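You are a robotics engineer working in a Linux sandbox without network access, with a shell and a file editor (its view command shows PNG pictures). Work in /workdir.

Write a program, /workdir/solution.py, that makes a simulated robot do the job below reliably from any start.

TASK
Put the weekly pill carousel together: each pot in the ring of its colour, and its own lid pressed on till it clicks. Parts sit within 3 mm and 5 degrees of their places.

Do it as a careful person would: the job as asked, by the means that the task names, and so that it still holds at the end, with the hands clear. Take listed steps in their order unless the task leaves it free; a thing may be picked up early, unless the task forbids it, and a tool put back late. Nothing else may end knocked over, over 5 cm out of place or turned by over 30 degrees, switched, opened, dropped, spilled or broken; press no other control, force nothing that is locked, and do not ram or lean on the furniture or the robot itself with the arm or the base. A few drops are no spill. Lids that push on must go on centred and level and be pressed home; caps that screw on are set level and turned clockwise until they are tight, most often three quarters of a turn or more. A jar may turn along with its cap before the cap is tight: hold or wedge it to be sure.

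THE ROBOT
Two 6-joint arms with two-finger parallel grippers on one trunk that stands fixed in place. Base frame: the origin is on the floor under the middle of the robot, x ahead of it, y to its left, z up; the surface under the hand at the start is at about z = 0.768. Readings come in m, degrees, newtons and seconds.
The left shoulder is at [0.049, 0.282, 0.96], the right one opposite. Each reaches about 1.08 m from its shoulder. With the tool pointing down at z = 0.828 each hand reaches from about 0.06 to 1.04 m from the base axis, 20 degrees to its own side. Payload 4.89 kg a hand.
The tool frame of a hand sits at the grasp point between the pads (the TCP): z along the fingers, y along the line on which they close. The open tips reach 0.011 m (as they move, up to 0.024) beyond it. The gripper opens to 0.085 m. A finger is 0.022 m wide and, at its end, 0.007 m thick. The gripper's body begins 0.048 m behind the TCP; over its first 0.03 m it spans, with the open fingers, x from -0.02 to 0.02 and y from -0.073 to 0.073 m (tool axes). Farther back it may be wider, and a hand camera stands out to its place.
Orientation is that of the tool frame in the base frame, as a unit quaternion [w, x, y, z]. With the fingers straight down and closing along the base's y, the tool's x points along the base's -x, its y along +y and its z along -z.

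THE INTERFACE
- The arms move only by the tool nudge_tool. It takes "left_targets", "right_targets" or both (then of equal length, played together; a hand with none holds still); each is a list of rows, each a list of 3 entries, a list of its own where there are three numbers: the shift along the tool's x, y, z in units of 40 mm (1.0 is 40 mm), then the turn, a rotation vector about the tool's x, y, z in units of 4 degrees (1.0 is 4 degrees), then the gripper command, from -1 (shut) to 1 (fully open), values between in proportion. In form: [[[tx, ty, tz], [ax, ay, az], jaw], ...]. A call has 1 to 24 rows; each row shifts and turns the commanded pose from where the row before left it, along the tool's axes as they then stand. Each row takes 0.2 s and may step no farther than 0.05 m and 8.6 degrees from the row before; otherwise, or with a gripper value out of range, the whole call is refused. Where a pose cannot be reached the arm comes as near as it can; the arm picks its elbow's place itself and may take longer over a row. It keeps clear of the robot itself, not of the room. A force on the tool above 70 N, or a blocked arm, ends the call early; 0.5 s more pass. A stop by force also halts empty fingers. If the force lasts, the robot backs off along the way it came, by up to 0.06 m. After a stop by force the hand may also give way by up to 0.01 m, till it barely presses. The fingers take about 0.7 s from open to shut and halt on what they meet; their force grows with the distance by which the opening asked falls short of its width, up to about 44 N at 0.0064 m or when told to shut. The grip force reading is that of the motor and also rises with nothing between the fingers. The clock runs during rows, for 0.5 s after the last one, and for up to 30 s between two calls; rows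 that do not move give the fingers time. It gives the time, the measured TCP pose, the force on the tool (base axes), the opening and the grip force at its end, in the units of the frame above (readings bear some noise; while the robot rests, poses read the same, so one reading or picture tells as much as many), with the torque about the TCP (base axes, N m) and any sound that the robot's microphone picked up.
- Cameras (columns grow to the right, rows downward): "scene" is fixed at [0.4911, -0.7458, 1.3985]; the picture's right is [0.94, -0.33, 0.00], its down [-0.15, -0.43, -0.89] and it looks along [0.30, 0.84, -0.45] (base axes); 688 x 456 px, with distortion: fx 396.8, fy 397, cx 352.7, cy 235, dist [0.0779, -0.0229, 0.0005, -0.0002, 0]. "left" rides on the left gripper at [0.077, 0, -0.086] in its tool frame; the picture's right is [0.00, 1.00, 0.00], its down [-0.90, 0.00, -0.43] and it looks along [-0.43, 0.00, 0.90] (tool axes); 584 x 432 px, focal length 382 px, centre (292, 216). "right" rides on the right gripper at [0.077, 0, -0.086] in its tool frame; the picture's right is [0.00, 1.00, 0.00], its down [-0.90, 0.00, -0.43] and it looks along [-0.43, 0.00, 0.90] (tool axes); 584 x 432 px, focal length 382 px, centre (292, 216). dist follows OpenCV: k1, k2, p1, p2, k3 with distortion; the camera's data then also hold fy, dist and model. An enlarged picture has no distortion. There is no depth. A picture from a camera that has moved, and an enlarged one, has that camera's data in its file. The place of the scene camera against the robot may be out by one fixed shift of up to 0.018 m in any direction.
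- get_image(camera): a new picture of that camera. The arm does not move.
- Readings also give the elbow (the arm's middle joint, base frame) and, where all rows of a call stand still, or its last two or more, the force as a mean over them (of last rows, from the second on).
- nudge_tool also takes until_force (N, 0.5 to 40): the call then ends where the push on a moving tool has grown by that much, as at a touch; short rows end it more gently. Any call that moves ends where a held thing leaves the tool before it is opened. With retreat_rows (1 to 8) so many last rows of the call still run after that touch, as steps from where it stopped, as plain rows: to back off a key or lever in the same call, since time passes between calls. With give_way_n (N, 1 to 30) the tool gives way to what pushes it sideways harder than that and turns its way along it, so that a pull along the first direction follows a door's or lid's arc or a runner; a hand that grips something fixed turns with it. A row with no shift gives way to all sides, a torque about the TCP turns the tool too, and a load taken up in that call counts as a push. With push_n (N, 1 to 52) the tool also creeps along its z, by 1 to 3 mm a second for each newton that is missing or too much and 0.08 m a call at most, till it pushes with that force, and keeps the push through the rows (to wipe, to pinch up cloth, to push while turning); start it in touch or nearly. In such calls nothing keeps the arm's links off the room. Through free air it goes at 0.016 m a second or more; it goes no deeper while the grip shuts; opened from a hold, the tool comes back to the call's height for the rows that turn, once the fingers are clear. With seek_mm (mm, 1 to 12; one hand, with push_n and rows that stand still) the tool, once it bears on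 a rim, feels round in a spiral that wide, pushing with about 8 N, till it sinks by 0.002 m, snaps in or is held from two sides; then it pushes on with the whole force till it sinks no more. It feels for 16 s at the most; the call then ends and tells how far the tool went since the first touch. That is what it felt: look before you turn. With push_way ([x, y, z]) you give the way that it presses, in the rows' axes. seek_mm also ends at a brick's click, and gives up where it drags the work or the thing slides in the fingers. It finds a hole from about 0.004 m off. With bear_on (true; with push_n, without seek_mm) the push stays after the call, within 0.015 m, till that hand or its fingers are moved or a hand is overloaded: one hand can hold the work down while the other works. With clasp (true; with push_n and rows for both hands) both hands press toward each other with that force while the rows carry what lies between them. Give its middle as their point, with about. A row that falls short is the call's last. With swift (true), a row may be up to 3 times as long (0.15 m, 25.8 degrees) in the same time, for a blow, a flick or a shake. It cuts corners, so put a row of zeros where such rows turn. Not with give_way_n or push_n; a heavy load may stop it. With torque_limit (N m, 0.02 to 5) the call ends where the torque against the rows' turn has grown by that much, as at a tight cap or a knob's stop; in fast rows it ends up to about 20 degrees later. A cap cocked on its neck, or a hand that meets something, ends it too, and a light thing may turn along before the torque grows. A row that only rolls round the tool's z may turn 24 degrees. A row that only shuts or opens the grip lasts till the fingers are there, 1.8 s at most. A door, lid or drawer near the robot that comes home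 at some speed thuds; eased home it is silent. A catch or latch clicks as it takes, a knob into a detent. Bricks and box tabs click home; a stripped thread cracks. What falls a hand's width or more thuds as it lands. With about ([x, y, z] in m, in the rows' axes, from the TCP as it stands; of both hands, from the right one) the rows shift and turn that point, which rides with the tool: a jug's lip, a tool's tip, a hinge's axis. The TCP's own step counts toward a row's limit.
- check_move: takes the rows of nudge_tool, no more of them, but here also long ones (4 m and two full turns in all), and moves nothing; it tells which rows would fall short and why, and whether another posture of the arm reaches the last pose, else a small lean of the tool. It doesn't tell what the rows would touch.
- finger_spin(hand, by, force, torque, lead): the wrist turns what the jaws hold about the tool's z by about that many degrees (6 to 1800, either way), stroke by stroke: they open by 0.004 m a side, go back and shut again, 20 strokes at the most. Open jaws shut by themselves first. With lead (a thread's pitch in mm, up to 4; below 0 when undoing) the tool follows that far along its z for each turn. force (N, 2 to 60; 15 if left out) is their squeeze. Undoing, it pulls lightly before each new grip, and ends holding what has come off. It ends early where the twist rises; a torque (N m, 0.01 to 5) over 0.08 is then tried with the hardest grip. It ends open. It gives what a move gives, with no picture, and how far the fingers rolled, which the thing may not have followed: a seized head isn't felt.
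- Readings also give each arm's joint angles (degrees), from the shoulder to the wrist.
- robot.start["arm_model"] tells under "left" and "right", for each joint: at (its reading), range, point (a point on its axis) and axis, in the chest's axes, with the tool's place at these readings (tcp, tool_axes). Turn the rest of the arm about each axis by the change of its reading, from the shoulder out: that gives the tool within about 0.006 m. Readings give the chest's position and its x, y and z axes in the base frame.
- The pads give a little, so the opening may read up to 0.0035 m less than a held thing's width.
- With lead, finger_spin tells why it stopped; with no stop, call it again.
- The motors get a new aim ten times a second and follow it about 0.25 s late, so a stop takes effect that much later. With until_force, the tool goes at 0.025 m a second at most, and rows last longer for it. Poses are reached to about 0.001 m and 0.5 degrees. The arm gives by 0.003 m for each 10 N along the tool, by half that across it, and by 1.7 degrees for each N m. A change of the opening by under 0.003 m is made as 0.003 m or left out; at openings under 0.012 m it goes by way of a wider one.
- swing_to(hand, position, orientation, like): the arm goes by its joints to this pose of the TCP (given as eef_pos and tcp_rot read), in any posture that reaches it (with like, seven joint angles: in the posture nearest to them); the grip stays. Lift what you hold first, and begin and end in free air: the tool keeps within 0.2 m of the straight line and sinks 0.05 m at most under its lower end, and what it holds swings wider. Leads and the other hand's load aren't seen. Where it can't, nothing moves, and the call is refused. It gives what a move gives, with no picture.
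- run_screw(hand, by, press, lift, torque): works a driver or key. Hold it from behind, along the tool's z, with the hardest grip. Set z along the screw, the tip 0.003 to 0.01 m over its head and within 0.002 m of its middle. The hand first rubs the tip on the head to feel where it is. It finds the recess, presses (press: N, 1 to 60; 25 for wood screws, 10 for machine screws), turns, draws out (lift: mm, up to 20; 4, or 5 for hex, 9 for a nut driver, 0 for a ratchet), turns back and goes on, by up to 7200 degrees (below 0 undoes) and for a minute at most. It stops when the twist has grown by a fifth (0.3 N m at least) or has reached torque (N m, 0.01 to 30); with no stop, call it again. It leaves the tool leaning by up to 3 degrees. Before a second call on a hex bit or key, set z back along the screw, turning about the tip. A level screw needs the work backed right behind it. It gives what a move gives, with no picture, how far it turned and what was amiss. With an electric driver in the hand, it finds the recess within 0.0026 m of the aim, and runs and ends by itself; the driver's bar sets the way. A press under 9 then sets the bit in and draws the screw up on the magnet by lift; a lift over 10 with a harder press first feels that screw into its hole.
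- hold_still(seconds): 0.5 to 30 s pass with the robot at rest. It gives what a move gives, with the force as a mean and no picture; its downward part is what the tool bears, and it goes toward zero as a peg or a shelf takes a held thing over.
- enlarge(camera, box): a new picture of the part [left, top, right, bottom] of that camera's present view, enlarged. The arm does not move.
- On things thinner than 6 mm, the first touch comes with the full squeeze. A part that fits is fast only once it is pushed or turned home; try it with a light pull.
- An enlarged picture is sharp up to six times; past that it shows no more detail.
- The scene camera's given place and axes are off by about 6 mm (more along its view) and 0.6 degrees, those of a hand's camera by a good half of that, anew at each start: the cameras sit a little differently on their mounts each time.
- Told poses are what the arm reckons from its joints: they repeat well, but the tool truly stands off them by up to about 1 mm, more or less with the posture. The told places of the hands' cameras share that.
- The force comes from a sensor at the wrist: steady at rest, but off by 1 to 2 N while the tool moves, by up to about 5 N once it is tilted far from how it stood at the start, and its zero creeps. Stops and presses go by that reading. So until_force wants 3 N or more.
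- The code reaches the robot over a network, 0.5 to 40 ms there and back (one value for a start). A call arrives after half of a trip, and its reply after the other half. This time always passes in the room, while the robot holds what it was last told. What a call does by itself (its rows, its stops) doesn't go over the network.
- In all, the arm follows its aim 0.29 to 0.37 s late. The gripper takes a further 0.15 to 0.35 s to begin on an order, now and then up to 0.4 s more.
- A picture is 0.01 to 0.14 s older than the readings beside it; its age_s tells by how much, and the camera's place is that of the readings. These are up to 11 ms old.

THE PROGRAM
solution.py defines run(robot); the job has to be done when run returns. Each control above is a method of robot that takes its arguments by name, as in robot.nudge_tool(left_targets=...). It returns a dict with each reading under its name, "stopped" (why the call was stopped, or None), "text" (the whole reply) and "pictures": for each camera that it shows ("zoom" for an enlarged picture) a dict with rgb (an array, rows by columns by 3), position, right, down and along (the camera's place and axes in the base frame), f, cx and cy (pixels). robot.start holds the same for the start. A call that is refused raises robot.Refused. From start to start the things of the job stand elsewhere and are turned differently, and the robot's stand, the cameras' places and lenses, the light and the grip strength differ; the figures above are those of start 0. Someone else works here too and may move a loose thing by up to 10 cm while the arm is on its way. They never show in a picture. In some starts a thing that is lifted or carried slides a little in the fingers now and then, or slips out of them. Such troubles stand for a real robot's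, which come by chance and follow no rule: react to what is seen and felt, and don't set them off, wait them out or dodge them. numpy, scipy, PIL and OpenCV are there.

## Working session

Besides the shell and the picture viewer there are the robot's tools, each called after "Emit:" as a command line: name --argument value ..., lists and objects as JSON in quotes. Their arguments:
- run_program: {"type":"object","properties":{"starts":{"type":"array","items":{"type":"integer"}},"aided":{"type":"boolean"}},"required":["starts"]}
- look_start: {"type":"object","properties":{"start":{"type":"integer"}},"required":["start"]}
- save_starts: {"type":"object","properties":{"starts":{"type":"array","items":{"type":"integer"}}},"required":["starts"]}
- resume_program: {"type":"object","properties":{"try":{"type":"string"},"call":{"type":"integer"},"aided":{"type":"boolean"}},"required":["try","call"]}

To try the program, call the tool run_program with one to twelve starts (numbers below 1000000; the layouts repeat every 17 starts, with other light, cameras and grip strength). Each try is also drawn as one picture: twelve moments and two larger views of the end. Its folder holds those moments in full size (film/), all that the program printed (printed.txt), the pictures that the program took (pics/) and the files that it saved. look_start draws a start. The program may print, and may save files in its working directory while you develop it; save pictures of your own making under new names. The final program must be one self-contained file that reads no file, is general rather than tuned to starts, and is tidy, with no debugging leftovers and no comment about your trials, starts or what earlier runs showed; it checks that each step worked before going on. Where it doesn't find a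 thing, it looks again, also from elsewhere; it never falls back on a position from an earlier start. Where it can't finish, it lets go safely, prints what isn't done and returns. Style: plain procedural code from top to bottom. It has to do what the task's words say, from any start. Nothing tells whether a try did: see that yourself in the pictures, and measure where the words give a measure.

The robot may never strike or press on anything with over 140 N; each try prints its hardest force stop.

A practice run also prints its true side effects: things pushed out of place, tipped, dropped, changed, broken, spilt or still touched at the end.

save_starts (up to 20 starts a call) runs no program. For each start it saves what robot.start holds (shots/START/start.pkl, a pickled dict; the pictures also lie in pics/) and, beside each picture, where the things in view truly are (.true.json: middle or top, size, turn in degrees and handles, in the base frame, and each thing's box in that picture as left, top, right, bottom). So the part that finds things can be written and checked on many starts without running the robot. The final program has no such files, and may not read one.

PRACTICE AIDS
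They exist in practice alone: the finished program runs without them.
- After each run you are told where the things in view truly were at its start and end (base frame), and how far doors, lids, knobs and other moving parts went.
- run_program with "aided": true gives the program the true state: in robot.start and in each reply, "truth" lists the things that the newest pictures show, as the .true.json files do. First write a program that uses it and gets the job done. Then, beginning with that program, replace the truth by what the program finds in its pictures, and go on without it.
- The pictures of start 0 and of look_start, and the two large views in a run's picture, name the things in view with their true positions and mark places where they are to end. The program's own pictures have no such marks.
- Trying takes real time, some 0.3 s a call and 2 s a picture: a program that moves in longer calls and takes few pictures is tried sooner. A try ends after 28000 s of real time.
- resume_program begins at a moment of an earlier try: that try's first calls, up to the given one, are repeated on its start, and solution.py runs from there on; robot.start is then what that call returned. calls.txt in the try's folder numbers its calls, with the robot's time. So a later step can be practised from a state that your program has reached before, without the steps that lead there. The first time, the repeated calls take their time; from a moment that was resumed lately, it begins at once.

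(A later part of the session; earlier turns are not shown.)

```bash
cd /workdir && sed -n 1,420p solution.py
```

```text
"""Put the weekly pill carousel together: first the pots, then their lids.

Rings, pots and lids are cylinders whose outlines are fitted to the pictures of the
hand cameras. The cameras are first calibrated on the carousel's rings. Lengths are
in metres, in the base frame unless said otherwise.
"""
import itertools

import cv2
import numpy as np
from scipy.optimize import least_squares
from scipy.spatial import ConvexHull
from scipy.spatial.transform import Rotation

AHEAD, LEFT, UP = np.eye(3)
TOOL_DOWN = np.diag([-1.0, 1.0, -1.0])
SIDE = {"left": 1, "right": -1}
ROUGH_TOP_Z = 0.768
CAMERA_AT = np.array([0.077, 0.0, -0.086])
FULL_OPEN = 0.085
WRIST_RADIUS = 0.06
TALL_THINGS = 0.155  # how high things round the work area may stand
LOW_PASS, HIGH_PASS = 0.066, 0.16  # heights that clear the carousel, and those things
CLEARANCE = {"pot": 0.017, "lid": 0.011}  # under a carried part: if it falls, the fingers don't drag it along

# Hue range (degrees) and least saturation, clockwise round the carousel.
COLOURS = {
    "red": (-10, 12, 0.36), "orange": (14, 41, 0.46), "yellow": (42, 70, 0.38),
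    "green": (105, 150, 0.22), "blue": (203, 235, 0.36), "purple": (252, 288, 0.33),
    "pink": (296, 349, 0.13),
}
NAMES = list(COLOURS)
ORDER = ["red", "orange", "yellow", "green", "blue", "pink", "purple"]

# Radius, height and radius of the bore.
SHAPES = {
    "ring": (0.0218, 0.0123, 0.01895), "pot": (0.0179, 0.0354, 0.01515),
    "lid": (0.0212, 0.0095, 0.0), "disc": (0.084, 0.008, 0.0),
}
ROUNDING = {"ring": (0.0, 0.0), "pot": (0.0008, 0.002), "lid": (0.0015, 0.0005)}  # of upper and lower edge
RING_CIRCLE = 0.0578
BOARD_THICKNESS = 0.006
OVER_RING = {"disc": -0.0102, "pot": 0.0118, "lid": 0.0288}  # middle over the ring's middle
ENTRY = {"pot": 0.017, "lid": 0.013}  # where going in begins, over the seat
HARDEST_PRESS = 55.0

world = {}


class Trouble(Exception):
    """A step did not work."""


# ---------------------------------------------------------------- geometry

def norm(v):
    return float(np.linalg.norm(v))


def unit(v):
    return np.asarray(v, float) / (norm(v) + 1e-12)


def spin(vector):
    return Rotation.from_rotvec(vector).as_matrix()


def spin_of(matrix):
    return Rotation.from_matrix(matrix).as_rotvec()


def turn(axis, degrees):
    return spin(np.multiply.outer(np.radians(degrees), unit(axis)))


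def angle(a, b):
    return np.degrees(np.arccos(np.clip(a @ b, -1, 1)))


def align(a, b):
    """The shortest rotation that takes direction a to direction b."""
    axis = np.cross(a, b)
    if norm(axis) < 1e-8:
        axis = np.cross(a, [0.6, 0.64, 0.48])
    return turn(axis, angle(a, b))


def solid(kind, colour, at, axis=UP):
    return {"kind": kind, "colour": colour, "at": np.array(at, float), "axis": unit(axis),
            "frame": align(UP, unit(axis))}


def carried(part, rotation, shift):
    """The part after a rigid motion."""
    return solid(part["kind"], part["colour"], rotation @ part["at"] + shift, rotation @ part["axis"])


def gap_to(part, points):
    """Distance of points from a cylinder, below zero inside it."""
    radius, height, _ = SHAPES[part["kind"]]
    q = (points - part["at"]) @ part["frame"]
    across, along = np.hypot(q[..., 0], q[..., 1]) - radius, np.abs(q[..., 2]) - height / 2
    return np.hypot(np.maximum(across, 0), np.maximum(along, 0)) + np.minimum(np.maximum(across, along), 0)


def first_hit(part, eye, rays):
    """Where rays enter a slightly grown cylinder, in ray lengths; infinite if they miss it."""
    radius, height, _ = SHAPES[part["kind"]]
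    e, d = (eye - part["at"]) @ part["frame"], rays @ part["frame"]
    a, b = (d[:, :2] ** 2).sum(1) + 1e-12, d[:, :2] @ e[:2]
    square = b * b - a * (e[:2] @ e[:2] - (radius + 0.0008) ** 2)
    root = np.sqrt(np.maximum(square, 0))
    ends = (np.array([[-1], [1]]) * (height / 2 + 0.0008) - e[2]) / (d[:, 2] + 1e-12)
    near, far = np.maximum((-b - root) / a, ends.min(0)), np.minimum((-b + root) / a, ends.max(0))
    return np.where((square > 0) & (near < far), near, np.inf)


def circle(count):
    a = np.linspace(0, -2 * np.pi, count, endpoint=False)
    return np.c_[np.cos(a), np.sin(a), np.zeros(count)]


def rim_points(part, grow=0.0):
    radius, height, _ = SHAPES[part["kind"]]
    rims = [(radius + grow) * circle(24) + end * (height / 2 + grow) * UP for end in (1, -1)]
    return part["at"] + np.vstack(rims) @ part["frame"].T


def tip_z(width):
    """How far the finger tips stand beyond the TCP at this opening."""
    return np.sqrt(0.05715 ** 2 - (width / 2 - 0.0052) ** 2) - 0.0326


def box_points(xs, ys, zs, counts):
    return np.array(list(itertools.product(*map(np.linspace, *zip(xs, ys, zs), counts))))


def finger_boxes(width):
    """Pad, backing and linkage of both fingers, as points in the tool frame."""
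    y, z = width / 2, tip_z(width)
    boxes = [box_points((-0.011, 0.011), (y, y + 0.007), (z - 0.037, z), (5, 2, 4)),
             box_points((-0.008, 0.008), (y + 0.007, y + 0.0135), (z - 0.04, z - 0.006), (3, 2, 3)),
             box_points((-0.015, 0.015), (y, y + 0.032), (z - 0.06, z - 0.04), (2, 3, 2))]
    return boxes + [b * [1, -1, 1] for b in boxes]


def hand_points(width):
    """Fingers, palm, connector, camera and wrist, as points in the tool frame."""
    return np.vstack(finger_boxes(width) + [
        box_points((-0.012, 0.012), (-0.07, 0.07), (-0.085, -0.06), (2, 2, 2)),
        box_points((-0.056, -0.032), (-0.015, 0.015), (-0.122, -0.085), (2, 2, 2)),
        box_points((0.064, 0.097), (-0.02, 0.02), (-0.118, -0.086), (2, 2, 2)),
        0.038 * circle(12) - 0.104 * UP, 0.045 * circle(12) - 0.24 * UP])


def posture(hand, positions, rotations):
    """For these tool poses: how much the arm could still stretch, and the middles of its two wrist housings."""
    model = world["start"]["arm_model"][hand]
    points, axes = np.array(model["point"]), np.array(model["axis"])
    links = sum(norm(np.cross(points[b] - points[a], axes[1])) for a, b in ((1, 3), (3, 4)))
    offset = (points[5] - points[0]) @ axes[1]
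    wrist = abs((points[6] - points[5]) @ axes[5])
    tool = abs((model["tcp"] - points[5]) @ axes[6])
    shoulder = points[0] + world["start"]["chest position"]
    w = positions - tool * rotations[..., 2] - shoulder
    heading = np.arctan2(w[..., 1], w[..., 0]) - np.arcsin(np.clip(offset / np.hypot(w[..., 0], w[..., 1]), -1, 1))
    hinge = np.stack([-np.sin(heading), np.cos(heading), 0 * heading], -1)
    out = np.cross(rotations[..., 2], hinge)
    inner = w - wrist * out / (np.linalg.norm(out, axis=-1, keepdims=True) + 1e-9)
    outer = inner - offset * hinge
    return links - np.linalg.norm(outer, axis=-1), shoulder + np.stack([inner, outer], -2)


def slack(hand, positions, rotations):
    return posture(hand, positions, rotations)[0]


def yaw_of(rotations):
    """Turn of the tool about the upright, in degrees; zero with the camera toward the robot."""
    m = rotations @ TOOL_DOWN
    return np.degrees(np.arctan2(m[..., 1, 0] - m[..., 0, 1], m[..., 0, 0] + m[..., 1, 1]))


# ---------------------------------------------------------------- what stands where

def hub():
    return np.mean([ring["at"] for ring in world["rings"]], 0)


def seat(kind, colour):
    """A part as it sits when it is home."""
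    ring = world["rings"][NAMES.index(colour)]
    return solid(kind, colour, ring["at"] + OVER_RING[kind] * ring["axis"], ring["axis"])


def carousel():
    return world["rings"] + [seat(*key) for key in world["home"]]


def disc():
    axis = world["rings"][0]["axis"]
    return solid("disc", None, hub() + OVER_RING["disc"] * axis, axis)


def all_but(kind, colour):
    return [p for p in carousel() + list(world["loose"].values()) if (p["kind"], p["colour"]) != (kind, colour)]


def beyond_work_area(points, place):
    """How far points lie outside the area that the parts, this place and the free worktop before them span."""
    area = np.vstack(world["work area"] + [place, hub() + 0.115 * circle(12)])[:, :2]
    walls = ConvexHull(np.vstack([area, area - [0.3, 0]])).equations
    return (points[..., :2] @ walls[:, :2].T + walls[:, 2]).max(-1)


def among_clutter(pose):
    """Whether the hand, at this pose, is low and outside the work area, where other things may stand."""
    points = pose[0] + hand_points(0.05) @ pose[1].T
    points = points[points[:, 2] < world["top"] + TALL_THINGS]
    return bool(len(points) and world["work area"] and beyond_work_area(points, hub()).max() > 0.025)


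def wrist_intrusion(hand, positions, rotations, place):
    """How far, at these tool poses, the wrist dips into the space where tall things may stand."""
    wrists = posture(hand, positions, rotations)[1]
    depth = np.min([beyond_work_area(wrists, place) + 0.02, wrists[..., 0] - hub()[0] + 0.15,
                    world["top"] + TALL_THINGS + WRIST_RADIUS - wrists[..., 2]], 0)
    return np.maximum(depth, 0).max(-1)


def ground(points, things):
    """Height of what lies under these points or close beside them."""
    height = world["top"] + np.where(beyond_work_area(points, hub()) > 0.04, LOW_PASS, BOARD_THICKNESS)
    for thing in things:
        rim, (x, y, _) = rim_points(thing, 0.001), thing["at"]
        radius = np.hypot(rim[:, 0] - x, rim[:, 1] - y).max() + 0.008
        over = (points[..., 0] - x) ** 2 + (points[..., 1] - y) ** 2 < radius ** 2
        height[over] = np.maximum(height[over], rim[:, 2].max())
    return height


def offsets(part, goal):
    """How far a part is off a goal: sideways, upward and in degrees."""
    d = (part["at"] - goal["at"]) @ goal["frame"]
    return norm(d[:2]), d[2], angle(part["axis"], goal["axis"])


# ---------------------------------------------------------------- moving

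def measured(hand):
    w, x, y, z = world["reading"][hand + "_tcp_rot"]
    return np.array(world["reading"][hand + "_eef_pos"]), Rotation.from_quat([x, y, z, w]).as_matrix()


def opening(hand):
    return world["reading"][hand + "_grip_width"]


def force(hand):
    return np.array(world["reading"][hand + "_force"])


def listen(reply):
    world["clicked"] |= any(word in str(reply.get("heard")) for word in ("snap", "click"))


def play(hand, poses, **options):
    """Lead the commanded pose through these poses. Tells whether the arm was stopped."""
    jaw = float(2 * world["jaw"][hand] / FULL_OPEN - 1)
    for first in range(0, len(poses), 24):
        path = [world["aim"][hand]] + poses[first:first + 24]
        rows = [[((position - p) @ r / 0.04).tolist(), (np.degrees(spin_of(r.T @ rotation)) / 4).tolist(), jaw]
                for (p, r), (position, rotation) in zip(path, path[1:])]
        reading = world["reading"] = world["robot"].nudge_tool(**{hand + "_targets": rows}, **options)
        listen(reading)
        world["aim"][hand] = measured(hand) if reading["stopped"] else path[-1]
        if reading["stopped"]:
            return True
    return False


def blend(first, last, shares):
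    """Tool rotations between two; yaw and lean change evenly, so the wrist never winds up."""
    leans = [spin_of(align(-UP, r[:, 2])) for r in (first, last)]
    yaws = (1 - shares) * yaw_of(first) + shares * yaw_of(last)
    return spin(np.outer(1 - shares, leans[0]) + np.outer(shares, leans[1])) @ turn(UP, yaws) @ TOOL_DOWN


def line(start, end, step):
    """Poses along a straight line, each within a row's step of the one before."""
    leans = [spin_of(align(-UP, r[:, 2])) for _, r in (start, end)]
    degrees = np.hypot(yaw_of(end[1]) - yaw_of(start[1]), np.degrees(norm(leans[1] - leans[0])))
    count = int(max(norm(end[0] - start[0]) / step, degrees / 6.5)) + 1
    shares = np.arange(1, count + 1) / count
    return list(zip(start[0] + np.outer(shares, end[0] - start[0]), blend(start[1], end[1], shares)))


def move(hand, *waypoints, step=0.04):
    """Move through the air, warily among clutter, and check that the hand got there with what it holds."""
    stops = [world["aim"][hand], *waypoints]
    poses = [pose for a, b in zip(stops, stops[1:]) for pose in line(a, b, step)]
    for wary, stretch in itertools.groupby(poses, among_clutter):
        if play(hand, list(stretch), **({"until_force": 10} if wary else {})):
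            raise Trouble(world["reading"]["stopped"])
    (p, r), (true_p, true_r) = world["aim"][hand], measured(hand)
    error, twist = true_p - p, spin_of(true_r @ r.T)
    share = 0.3 if norm(error) < 0.002 else 1.0  # small errors are mostly the joints' play
    world["aim"][hand] = p + share * error, spin(share * twist) @ r
    if norm(error) > 0.012:
        raise Trouble("the arm fell short of its aim")


def feel_to(hand, position, rotation, step):
    """Move slowly till the pose is reached or something is touched. Tells whether it touched."""
    return play(hand, line(world["aim"][hand], (position, rotation), step), until_force=4.5)


def set_jaw(hand, width):
    world["jaw"][hand] = width
    play(hand, [world["aim"][hand]] * 3)


def raised(hand, pose, height):
    """The pose, lifted where need be till the hand and what it holds are this high over the worktop,
    and drawn back to within reach."""
    position, rotation = pose
    points = hand_points(0.04)
    if hand in world["held"]:
        points = np.vstack([points, rim_points(world["held"][hand])])
    position = position + max(0, world["top"] + height - position[2] - (points @ rotation[2]).min()) * UP
    for _ in range(30):
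        if slack(hand, position, rotation) < 0.004:
            position = position - 0.004 * outward(hand, position)
    return position, rotation


def hop(hand, pose, height):
    """Up, across at this height over the worktop, and down."""
    move(hand, raised(hand, world["aim"][hand], height), raised(hand, pose, height), pose)


def park(hand):
    if hand not in world["parked"]:
        hop(hand, (np.array([0.42, 0.5 * SIDE[hand], world["top"] + 0.26]), TOOL_DOWN), HIGH_PASS)
        world["parked"].add(hand)


def travel(hand, pose, height=HIGH_PASS):
    """Take one hand to a pose, with the other out of its way."""
    park("left" if hand == "right" else "right")
    world["parked"].discard(hand)
    hop(hand, pose, height)


def outward(hand, point):
    shoulder = np.array(world["start"]["arm_model"][hand]["point"][0])
    return unit((point - shoulder) * [1, 1, 0])


def nearer_hand(point):
    return "left" if point[1] > 0 else "right"


def view_pose(hand, point, distance, yaw=0, lean=0, roll=0, off_axis=19):
    """A pose from which the hand's camera sees the point; it leans more where the reach asks for it."""
    out = outward(hand, point)
    sight = CAMERA_AT + distance * turn(LEFT, -off_axis) @ UP
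    for more in range(lean, 50, 2):
        rotation = turn(out, roll) @ turn(np.cross(out, UP), more) @ turn(UP, yaw) @ TOOL_DOWN
        position = point - rotation @ sight
        if slack(hand, position, rotation) > 0.014:
            break
    return position, rotation


# ---------------------------------------------------------------- seeing

def snapshot(hand):
    reply = world["robot"].get_image(camera=hand)
    listen(reply)
    return {"hand": hand, "picture": reply["pictures"][hand], "pose": measured(hand), "width": opening(hand)}


def white_balance(shots):
    """Channel gains that make the worktop neutral."""
    pixels = np.concatenate([s["picture"]["rgb"][::4, ::4].reshape(-1, 3) for s in shots]) / 255
    bright = pixels.max(1)
    pixels = pixels[(pixels.min(1) > 0.6 * bright) & (bright > 0.25) & (bright < 0.99)]
    warmth = pixels[:, 0] / pixels[:, 2]
    low, high = np.percentile(warmth, [40, 80])
    grey = np.median(pixels[(warmth >= low) & (warmth <= high)], 0)
    return (grey.mean() / grey).astype("f4")


def project(view, points):
    q = (points - view["eye"]) @ view["axes"]
    return view["middle"] + view["f"] * q[..., :2] / np.maximum(q[..., 2:], 0.005)


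def ray(view, pixel):
    return unit(view["axes"] @ np.append((pixel - view["middle"]) / view["f"], 1))


def on_level(view, pixel, z):
    d = ray(view, pixel)
    return view["eye"] + d * (z - view["eye"][2]) / min(d[2], -0.05)


def paint(mask, view, points, value):
    cv2.fillConvexPoly(mask, cv2.convexHull(np.round(project(view, points)).astype(np.int32)), value)


def develop(shot):
    """A view: balanced colours, a colour label for each pixel, what the fingers leave clear, the camera's true pose."""
    picture, mount = shot["picture"], world["mount"][shot["hand"]]
    rgb = cv2.GaussianBlur(picture["rgb"].astype("f4") / 255 * world["gains"][shot["hand"]], (0, 0), 0.7)
    hue, saturation, value = cv2.split(cv2.cvtColor(rgb, cv2.COLOR_RGB2HSV))
    label = np.full(hue.shape, 255, "u1")
    for index, (low, high, least) in enumerate(COLOURS.values()):
        label[((hue - low) % 360 < high - low) & (saturation > least) & (saturation * value > 0.05)] = index
```

```bash
cd /workdir && sed -n 420,850p solution.py
```

```text
        label[((hue - low) % 360 < high - low) & (saturation > least) & (saturation * value > 0.05)] = index
    axes = Rotation.from_matrix(np.c_[picture["right"], picture["down"], picture["along"]]).as_matrix()
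    view = {"rgb": rgb, "label": label, "eye": picture["position"] + axes @ mount[:3], "axes": axes @ spin(mount[3:]),
            "f": picture["f"], "middle": np.array([picture["cx"], picture["cy"]]) - 0.5, "pose": shot["pose"]}
    clear = np.ones(hue.shape, "u1")
    for box in finger_boxes(shot["width"]):
        paint(clear, view, shot["pose"][0] + box @ shot["pose"][1].T, 0)
    view["clear"] = cv2.erode(clear, np.ones((9, 9), "u1"), borderValue=0)
    return view


def look(hand):
    return develop(snapshot(hand))


def sample(image, pixels, how=cv2.INTER_NEAREST):
    """Values at a grid of pixels (rows by columns by 2); zero outside the picture."""
    return cv2.remap(image, pixels.astype("f4"), None, how)


def bare_top(view, points):
    """Whether the view shows the bare worktop at a grid of points (the board is bluer)."""
    pixels = project(view, points * [1, 1, 0] + world["top"] * UP)
    rgb = sample(view["rgb"], pixels)
    return (rgb[..., 2] < 1.08 * rgb[..., 0]) & (rgb.min(-1) > 0.25) & (sample(view["label"], pixels) == 255)


def outline(part, eye):
    """Points on a part's outline, the outward normals there, and which of them lie on a pot's mouth."""
    radius, height, bore = SHAPES[part["kind"]]
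    e, spokes = (eye - part["at"]) @ part["frame"], circle(72)
    tangents, facing, away = np.cross(UP, spokes), spokes @ e > radius, np.hypot(e[0], e[1])
    pieces = []
    for end in (1, -1):
        keep = facing != (end * e[2] > height / 2)
        pieces.append((radius * spokes[keep] + end * height / 2 * UP, tangents[keep], spokes[keep] + end * UP, False))
        inner = bore * spokes + end * height / 2 * UP
        if part["kind"] == "ring":
            through = inner - (inner - e) * end * height / (inner[:, 2:] - e[2])
            keep = np.hypot(through[:, 0], through[:, 1]) < bore - 0.0005
            pieces.append((inner[keep], tangents[keep], -spokes[keep], False))
        elif part["kind"] == "pot" and end == 1 and e[2] - height / 2 > 0.3 * norm(e):
            pieces.append((inner, tangents, -spokes, True))
    if away > radius:
        count = int(height * away / norm(e) / 0.0017)
        for side in (1, -1):
            a = np.arctan2(e[1], e[0]) + side * np.arccos(radius / away)
            out = np.tile([np.cos(a), np.sin(a), 0], (count, 1))
            along = np.outer(np.linspace(-0.45, 0.45, count), height * UP)
            pieces.append((radius * out + along, np.tile(UP, (count, 1)), out, False))
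    points, tangents, out = (np.vstack([piece[i] for piece in pieces]) for i in range(3))
    normals = np.cross(points - e, tangents)
    normals *= np.copysign(1 / np.linalg.norm(normals, axis=1), (normals * out).sum(1))[:, None]
    mouth = np.concatenate([np.full(len(piece[0]), piece[3]) for piece in pieces])
    rounding = np.where(out[:, 2] > 0, *ROUNDING[part["kind"]]) * ~mouth
    points -= normals * (rounding * (np.hypot(normals[:, 0], normals[:, 1]) + np.abs(normals[:, 2]) - 1))[:, None]
    return part["at"] + points @ part["frame"].T, normals @ part["frame"].T, mouth


def match_edges(view, group, others, reach):
    """Seek the group's outline in the view. For each visible outline point: its place, the pixels it
    moves per metre, the distance in pixels to the edge that was found, and whether one was."""
    eye, pieces = view["eye"], []
    for part in group:
        points, normals, mouth = outline(part, eye)
        keep = sample(view["clear"], project(view, points)[None])[0] > 0
        for other in group + others:
            if other is not part and norm(other["at"] - part["at"]) < 0.14:
                hit = first_hit(other, eye, points - eye)
                keep &= np.where(mouth | (other["colour"] != part["colour"]), hit > 1, np.isinf(hit))
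        pieces.append((points[keep], normals[keep], mouth[keep], np.full(keep.sum(), NAMES.index(part["colour"]))))
    points, normals, mouth, colours = (np.concatenate(column) for column in zip(*pieces))
    if not len(points):
        return points, normals, np.zeros(0), mouth
    pixels, across = project(view, points)[:, None], normals @ view["axes"][:, :2]
    size = np.linalg.norm(across, axis=1)
    across = (across / size[:, None])[:, None]
    rate = normals * (view["f"] / ((points - eye) @ view["axes"][:, 2]) / size)[:, None]

    # To the pixel: where the part's colour ends, or where it darkens into the mouth.
    t = np.arange(-reach - 3.0, reach + 4)
    track = pixels + t[:, None] * across
    own = sample(view["label"], track) == colours[:, None]
    light = np.log(sample(view["rgb"], track, cv2.INTER_LINEAR).sum(2) + 0.05)
    drop = (light[:, :-3] - light[:, 3:]) * own[:, :-3]
    edge = np.where(mouth[:, None], (drop > 0.08) & (drop >= drop.max(1, keepdims=True)),
                    own[:, :-3] & own[:, 1:-2] & ~own[:, 2:-1] & ~own[:, 3:])
    nearest = np.where(edge, np.abs(t[1:-2] + 0.5), np.inf).argmin(1)
    distance = t[1:-2][nearest] + 0.5

    # Finer: the middle of the steepest change, of hue more than of brightness, for the shadows' sake.
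    t = np.arange(-4, 4.1, 0.5)
    profile = sample(view["rgb"], pixels + (distance[:, None] + t)[..., None] * across, cv2.INTER_LINEAR)
    inner, outer = profile[:, :4].mean(1), profile[:, -4:].mean(1)
    tint = inner - outer * ((inner * outer).sum(1) / ((outer * outer).sum(1) + 1e-6))[:, None]
    slope = -np.diff(np.einsum("ntc,nc->nt", profile, 0.15 * (inner - outer) + tint * ~mouth[:, None]))
    weight = np.maximum(slope - 0.5 * slope.max(1, keepdims=True), 0) + 1e-12
    return points, rate, distance + weight @ (t[1:] - 0.25) / weight.sum(1), edge.any(1)


def fit(views, group, others=(), shift=0.012, tilt=0.4, twist=0.4, reach=14):
    """Move a rigid group of parts till its outline matches the views. shift, tilt and twist say how far
    off it may be (m, radians). Gives the moved group and the share of the outline that matches."""
    pivot = np.mean([part["at"] for part in group], 0)
    prior = np.r_[np.ones(3) * shift, tilt, tilt, twist] ** -2.0
    motion, now = np.zeros(6), group
    for span in [s for s in (30, 20, 14, 10, 6, 4, 3, 2) if s <= reach]:
        points, rate, distance, found = (
            np.concatenate(column) for column in zip(*[match_edges(v, now, list(others), span) for v in views]))
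        if found.sum() < 12:
            return group, 0.0
        slopes, step = np.c_[rate, np.cross(points - pivot - motion[:3], rate)], np.zeros(6)
        for _ in range(6):
            weight = found / (1 + ((distance - slopes @ step) / (0.45 * span)) ** 2) ** 2 / (2 * span)
            step = np.linalg.solve(slopes.T @ (slopes * weight[:, None]) + np.diag(prior),
                                   slopes.T @ (weight * distance) - motion * prior)
        motion += step
        rotation = spin(motion[3:])
        now = [carried(part, rotation, pivot + motion[:3] - rotation @ pivot) for part in group]
    return now, np.sum(found & (np.abs(distance - slopes @ step) < 1.2)) / (len(found) + 8)


def fit_part(views, part, **freedom):
    group, match = fit(views, [part], all_but(part["kind"], part["colour"]), **freedom)
    return group[0], match


def blobs(view, colour, explained=()):
    """Middles and areas of the patches of one colour, without those of the parts given."""
    mask = (view["label"] == NAMES.index(colour)).astype("u1")
    for part in explained:
        if part["colour"] == colour:
            paint(mask, view, rim_points(part, 0.002), 0)
    mask = cv2.morphologyEx(mask, cv2.MORPH_OPEN, np.ones((2, 2), "u1"))
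    contours = cv2.findContours(mask, cv2.RETR_EXTERNAL, cv2.CHAIN_APPROX_SIMPLE)[0]
    moments = [cv2.moments(cv2.convexHull(contour)) for contour in contours]
    return [(np.array([m["m10"], m["m01"]]) / m["m00"], m["m00"]) for m in moments if m["m00"] > 150]


def spot_rings(view):
    """A first guess at the rings, from patches of colour that lie as they do, and how many agree."""
    level = world["top"] + BOARD_THICKNESS + 0.014
    index, places = [], []
    for i, colour in enumerate(NAMES):
        higher = 0.011 * (("pot", colour) in world["home"]) + 0.004 * (("lid", colour) in world["home"])
        for pixel, _ in blobs(view, colour):
            index.append(i)
            places.append(on_level(view, pixel, level + higher) - higher * UP)
    index, places, layout = np.array(index, int), np.array(places), RING_CIRCLE * circle(7)
    rings, most = None, 0
    for i, j in itertools.combinations(range(len(index)), 2):
        a, b = layout[index[i]] - layout[index[j]], places[i] - places[j]
        if index[i] != index[j] and abs(norm(a) - norm(b)) < 0.015:
            at = layout @ spin(UP * (np.arctan2(b[1], b[0]) - np.arctan2(a[1], a[0]))).T
            at += (places[i] + places[j] - at[index[i]] - at[index[j]]) / 2
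            near = np.exp(-((at[index] - places) ** 2).sum(1) / 0.012 ** 2)
            agree = sum(near[index == k].max() for k in set(index))
            if agree > most:
                rings, most = [solid("ring", c, p) for c, p in zip(NAMES, at)], agree
    return rings, most


def track_carousel(view, others=()):
    """Bring the carousel's pose up to date. Tells whether the view shows it."""
    before = world["rings"]
    group, match = fit([view], carousel(), others, shift=np.array([5, 5, 1]) * 0.001, tilt=0.001, twist=0.05, reach=10)
    rings, agree = spot_rings(view)
    if agree > 2.5 and (match < 0.55 or max(norm(a["at"] - b["at"]) for a, b in zip(rings, group)) > 0.008):
        world["rings"] = rings
        moved, better = fit([view], carousel(), others, shift=np.array([10, 10, 3]) * 0.001, tilt=0.02, reach=20)
        if better > match + 0.05:
            group, match = moved, better
    world["rings"] = group[:7] if match > 0.35 else before
    return match > 0.35


def shows_top(view, part):
    """Whether the end that the part's axis points to is its top: a pot's is open, a lid's bears its day."""
    end = part["at"] + SHAPES[part["kind"]][1] / 2 * part["axis"]
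    if part["kind"] == "pot":
        grid = np.array([0.0165 * circle(36), 0.012 * circle(36)])
    else:
        grid = box_points((-0.009, 0.009), (-0.009, 0.009), (0, 0), (19, 19, 1)).reshape(19, 19, 3)
    patch = sample(view["rgb"], project(view, end + grid @ part["frame"].T), cv2.INTER_LINEAR)
    if part["kind"] == "pot":
        return np.median(patch[1].sum(1)) < 0.8 * np.median(patch[0].sum(1))
    detail = np.linalg.norm(patch - cv2.GaussianBlur(patch, (0, 0), 2.5), axis=2)
    return np.percentile(detail, 70) > 0.033


def best_fit(views, kind, colour, places, any_way_up):
    """The pose of a part near one of these places that explains the views best, and its match."""
    axes = [UP]
    if any_way_up:
        axes += [*(circle(6) + 1.2 * UP), *circle(10)] + [*(circle(6) - 1.2 * UP), -UP] * (kind == "pot")
    best, most = (None, 0.0), 0.0
    for place, axis in itertools.product(places, axes):
        part, match = fit_part(views, solid(kind, colour, place, axis), reach=20)
        if match > 0.3:
            part, match = fit_part(views, part, reach=6)
            score = match + 0.03 * part["axis"][2]
            if score > most and -0.006 < rim_points(part)[:, 2].min() - world["top"] < 0.07:
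                best, most = (part, match), score
    return best


def places_of(views, colour, explained):
    """Where the views show something of a part's size and this colour."""
    places = []
    for view in views:
        for pixel, area in blobs(view, colour, explained):
            place = on_level(view, pixel, world["top"] + 0.018)
            size = area * ((place - view["eye"]) @ view["axes"][:, 2] / view["f"]) ** 2
            if 0.0003 < size < 0.0045 and all(norm(place - p) > 0.008 for p in places):
                places.append(place)
    return places


def find_part(views, kind, colour, near, any_way_up=False):
    """The part as the views show it, or None. Of two like things the one nearer to near wins."""
    explained = carousel() + [p for p in world["loose"].values() if p["colour"] == colour and p["kind"] != kind
                              and fit_part(views, p, shift=0.002, tilt=0.05, reach=4)[1] > 0.5]
    found, best = None, 0.0
    for place in places_of(views, colour, explained):
        part, match = best_fit(views, kind, colour, [place], any_way_up)
        score = match - max(0, norm(place - near) - 0.1) * 0.4
        if match > 0.5 and score > best:
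            rival = "lid" if kind == "pot" else "pot"
            if match > fit(views, [solid(rival, colour, place)], carousel(), reach=20)[1]:
                found, best = part, score
    return found


# ---------------------------------------------------------------- getting to know the place

def survey(hand, stations):
    world["jaw"][hand] = FULL_OPEN
    shots = []
    for x, y in stations:
        travel(hand, view_pose(hand, np.array([x, y * SIDE[hand], world["top"]]), 0.37))
        shots.append(snapshot(hand))
    return shots


def mount_error(sightings):
    """The camera's shift and turn on its mount that make all sightings of the rings agree,
    the rings' places, and the worst disagreement that is left."""
    def places(mount):
        return np.array([view["eye"] + (mount[:3] + (rings - view["eye"]) @ view["axes"] @ spin(mount[3:]).T)
                         @ view["axes"].T for view, rings in sightings])

    def misfit(mount):
        at = places(mount)
        return np.r_[(at - at.mean(0)).ravel() / 0.0006, mount[:3] / 0.008, mount[3:] / 0.01]

    mount = least_squares(misfit, np.zeros(6), x_scale=0.001).x
    at = places(mount)
    return mount, at.mean(0), np.abs(at - at.mean(0)).max()


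def calibrate(hand):
    """Look at the empty carousel from several sides to learn how the hand's camera really sits."""
    for _ in range(4):
        sightings = []
        for distance, yaw, lean, roll in ((0.2, 0, 0, 0), (0.2, 70, 0, 0), (0.2, 30, 0, 20), (0.25, 0, 30, 0),
                                          (0.2, -30, 0, -20), (0.2, -70, 0, 0), (0.17, 0, 0, 0)):
            travel(hand, view_pose(hand, hub(), distance, yaw, lean, roll), LOW_PASS if sightings else HIGH_PASS)
            view = look(hand)
            rings, agree = spot_rings(view)
            if agree > 3:
                rings, match = fit([view], rings, shift=0.02, tilt=0.05, reach=20)
                if match > 0.5:
                    world["rings"] = rings
                    sightings.append((view, np.array([ring["at"] for ring in rings])))
        if len(sightings) >= 6:
            mount, places, worst = mount_error(sightings)
            if worst < 0.0016:
                normal = np.cross(places[4] - places[0], places[2] - places[0])
                world["mount"][hand] = mount
                world["rings"] = [solid("ring", colour, at, normal) for colour, at in zip(NAMES, places)]
                world["top"] = hub()[2] + OVER_RING["disc"] - SHAPES["disc"][1] / 2 - BOARD_THICKNESS
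                return
    raise Trouble("the views of the carousel do not agree")


def get_ready():
    """Find the carousel, calibrate both cameras on it, and find the loose parts."""
    shots = []
    for stations in ([(0.66, 0.38), (0.82, 0.34), (0.82, 0.12), (0.66, 0.08)],
                     [(0.5, 0.5), (0.75, 0.55), (0.95, 0.25), (0.92, 0.0), (0.5, 0.1)]):
        for hand in SIDE:
            own = survey(hand, stations)
            world["gains"][hand] = white_balance(own)
            shots += own
        world["rings"], agree = max((spot_rings(develop(shot)) for shot in shots), key=lambda guess: guess[1])
        if agree > 4:
            break
    else:
        raise Trouble("the carousel's base was not found")
    calibrate("right")
    calibrate("left")
    world["overview"] = [develop(shot) for shot in shots]
    for key in itertools.product(("pot", "lid"), NAMES):
        part = find_part(world["overview"], *key, hub())
        if part:
            world["loose"][key] = part
    world["work area"] = [part["at"] for part in world["loose"].values()]


def refresh(views):
    """Follow up the carousel and those loose parts that the views show to have left their places."""
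    for view in views:
        if sample(view["clear"], project(view, hub())[None, None]).all():
            track_carousel(view, list(world["loose"].values()))
    for key, part in list(world["loose"].items()):
        if fit_part(views, part, shift=0.003, tilt=0.1, reach=6)[1] < 0.4:
            del world["loose"][key]
            moved = find_part(views, *key, part["at"])
            jump = norm(moved["at"] - part["at"]) if moved else 0
            world["loose"][key] = moved if 0.005 < jump < 0.13 else part


def inspect(kind, colour, place):
    """Look at a place from two sides. Gives the part, however it lies near there, or None."""
    hand = nearer_hand(place - hub())
    world["jaw"][hand] = FULL_OPEN
    views = world["views"] = []
    for roll in (28 * SIDE[hand], 0):
        travel(hand, view_pose(hand, place, 0.3, lean=12, roll=roll))
        views.append(look(hand))
    refresh(views)
    places = []
    for pair in itertools.product(*[blobs(view, colour, all_but(kind, colour)) for view in views]):
        rays = [ray(view, pixel) for view, (pixel, _) in zip(views, pair)]
        lengths = np.linalg.lstsq(np.c_[rays[0], -rays[1]], views[1]["eye"] - views[0]["eye"], rcond=None)[0]
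        a, b = (view["eye"] + length * d for view, length, d in zip(views, lengths, rays))
        if norm(a - b) < 0.02 and -0.02 < a[2] - world["top"] < 0.1 and norm(a - place) < 0.25:
            places.append((a + b) / 2)
    places = places or places_of(views, colour, all_but(kind, colour))
    places = [place] + sorted(places, key=lambda p: norm(p - place))[:3]
    part, match = best_fit(views, kind, colour, places, any_way_up=False)
    if match < 0.8:
        part, match = best_fit(views, kind, colour, places, any_way_up=True)
    if match < 0.5:
        return None
    if abs(part["axis"][2]) < 0.6:
        out = outward(hand, part["at"])
        face = part["axis"] * -np.sign(part["axis"] @ out)
        lean, roll = int(-25 * face @ out), -38 * face @ np.cross(UP, out)
        travel(hand, view_pose(hand, part["at"], 0.3, lean=lean, roll=roll))
        views.append(look(hand))
        part = fit_part(views, part, reach=6)[0]
    view = max(views, key=lambda v: abs(unit(v["eye"] - part["at"]) @ part["axis"]))
    part = solid(kind, colour, part["at"], part["axis"] * np.sign((view["eye"] - part["at"]) @ part["axis"]))
    return part if shows_top(view, part) else solid(kind, colour, part["at"], -part["axis"])


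def places_to_look(kind, colour, last):
    """Where a part was last, then whatever looks like it on the whole worktop."""
    yield last
    for hand in sorted(SIDE, key=lambda h: h != nearer_hand(last)):
        stations = [(0.5, 0.05), (0.5, 0.4), (0.72, 0.55), (0.92, 0.35), (0.72, 0.22), (0.92, 0.05)]
        views = [develop(shot) for shot in survey(hand, stations)]
        likely = find_part(views, kind, colour, last, any_way_up=True)
        if likely:
            yield likely["at"]
        yield from sorted(places_of(views, colour, all_but(kind, colour)), key=lambda p: norm(p - last))[:2]


def locate(kind, colour):
    """Look at a loose part and its neighbours afresh. Gives the part, or None if it is nowhere to be seen."""
    key = kind, colour
    if key in world["loose"]:
        world["last seen"][key] = world["loose"].pop(key)["at"]
    for place in places_to_look(kind, colour, world["last seen"].get(key, hub())):
        part = inspect(kind, colour, place)
        if part and norm(part["at"] - place) > 0.04:
            part = inspect(kind, colour, part["at"])
        if part:
            world["loose"][key] = part
            return part
    return None


# ---------------------------------------------------------------- planning

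def open_width(kind):
    return 2 * SHAPES[kind][0] + 0.008


def hold_for(kind, colour, end, slant):
    """A part in the tool frame, taken from its top (end 1) or its foot (-1), the tool slanted about the jaws' line."""
    above, room = (0.009, 0.0125) if kind == "pot" else (0.0, 0.0038)  # grip point, and room for the pads below it
    s, c = abs(np.sin(np.radians(slant))), np.cos(np.radians(slant))
    aside, depth = 0.0, 0.006
    if abs(slant) < 60:
        aside = np.clip(0.011 - (room - 0.002 * c) / max(s, 1e-6), 0, 0.007)
        depth = min(depth, (room - (0.011 - aside) * s) / c)
    toward_hand = turn(LEFT, slant) @ -UP
    grip_point = np.array([np.sign(slant) * aside, 0, tip_z(2 * SHAPES[kind][0]) - depth])
    return solid(kind, colour, grip_point - above * toward_hand, end * toward_hand)


def holds_for(kind, colour):
    """All ways to hold a part: across its wall at any slant and, for a pot, by its two ends."""
    slants = [*range(-50, 51, 5), -70, 70, 90]
    holds = [hold_for(kind, colour, end, slant) for end in (1, -1) for slant in slants]
    if kind == "pot":
        holds += [solid(kind, colour, (tip_z(SHAPES[kind][1]) - 0.006) * UP, way * LEFT) for way in (1, -1)]
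    return holds


def best_pose(hand, hold, goal, width, near=None):
    """Of all tool poses that put the held part at the goal, the one that is easiest to reach and keeps best
    clear of the other parts and of whatever stands round the work area. Gives its cost and the pose."""
    rotations = turn(goal["axis"], np.arange(0, 360, 5)) @ align(hold["axis"], goal["axis"])
    positions = goal["at"] - rotations @ hold["at"]
    lean, yaw = angle(rotations[:, :, 2], -UP), yaw_of(rotations)
    spare = slack(hand, positions + 0.04 * UP, rotations)
    usable = (lean < 62) & (np.abs(yaw) < 125) & (spare > 0.005)
    if not usable.any():
        return np.inf, None
    cost = (lean / 20) ** 2 + (np.maximum(lean - 52, 0) / 2) ** 2 + (yaw / 100) ** 2
    cost += (np.maximum(0.02 - spare, 0) / 0.012) ** 2
    if near is not None:
        cost += np.minimum(((yaw - yaw_of(near)) / 15) ** 2, 2)
    cost, positions, rotations = cost[usable], positions[usable], rotations[usable]
    for position, rotation in world["blocked"]:
        alike = (np.abs(rotations[:, :, 1] @ rotation[:, 1]) > 0.95) & (rotations[:, :, 2] @ rotation[:, 2] > 0.95)
        cost += 25 * alike * (np.linalg.norm(positions - position, axis=1) < 0.02)
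```

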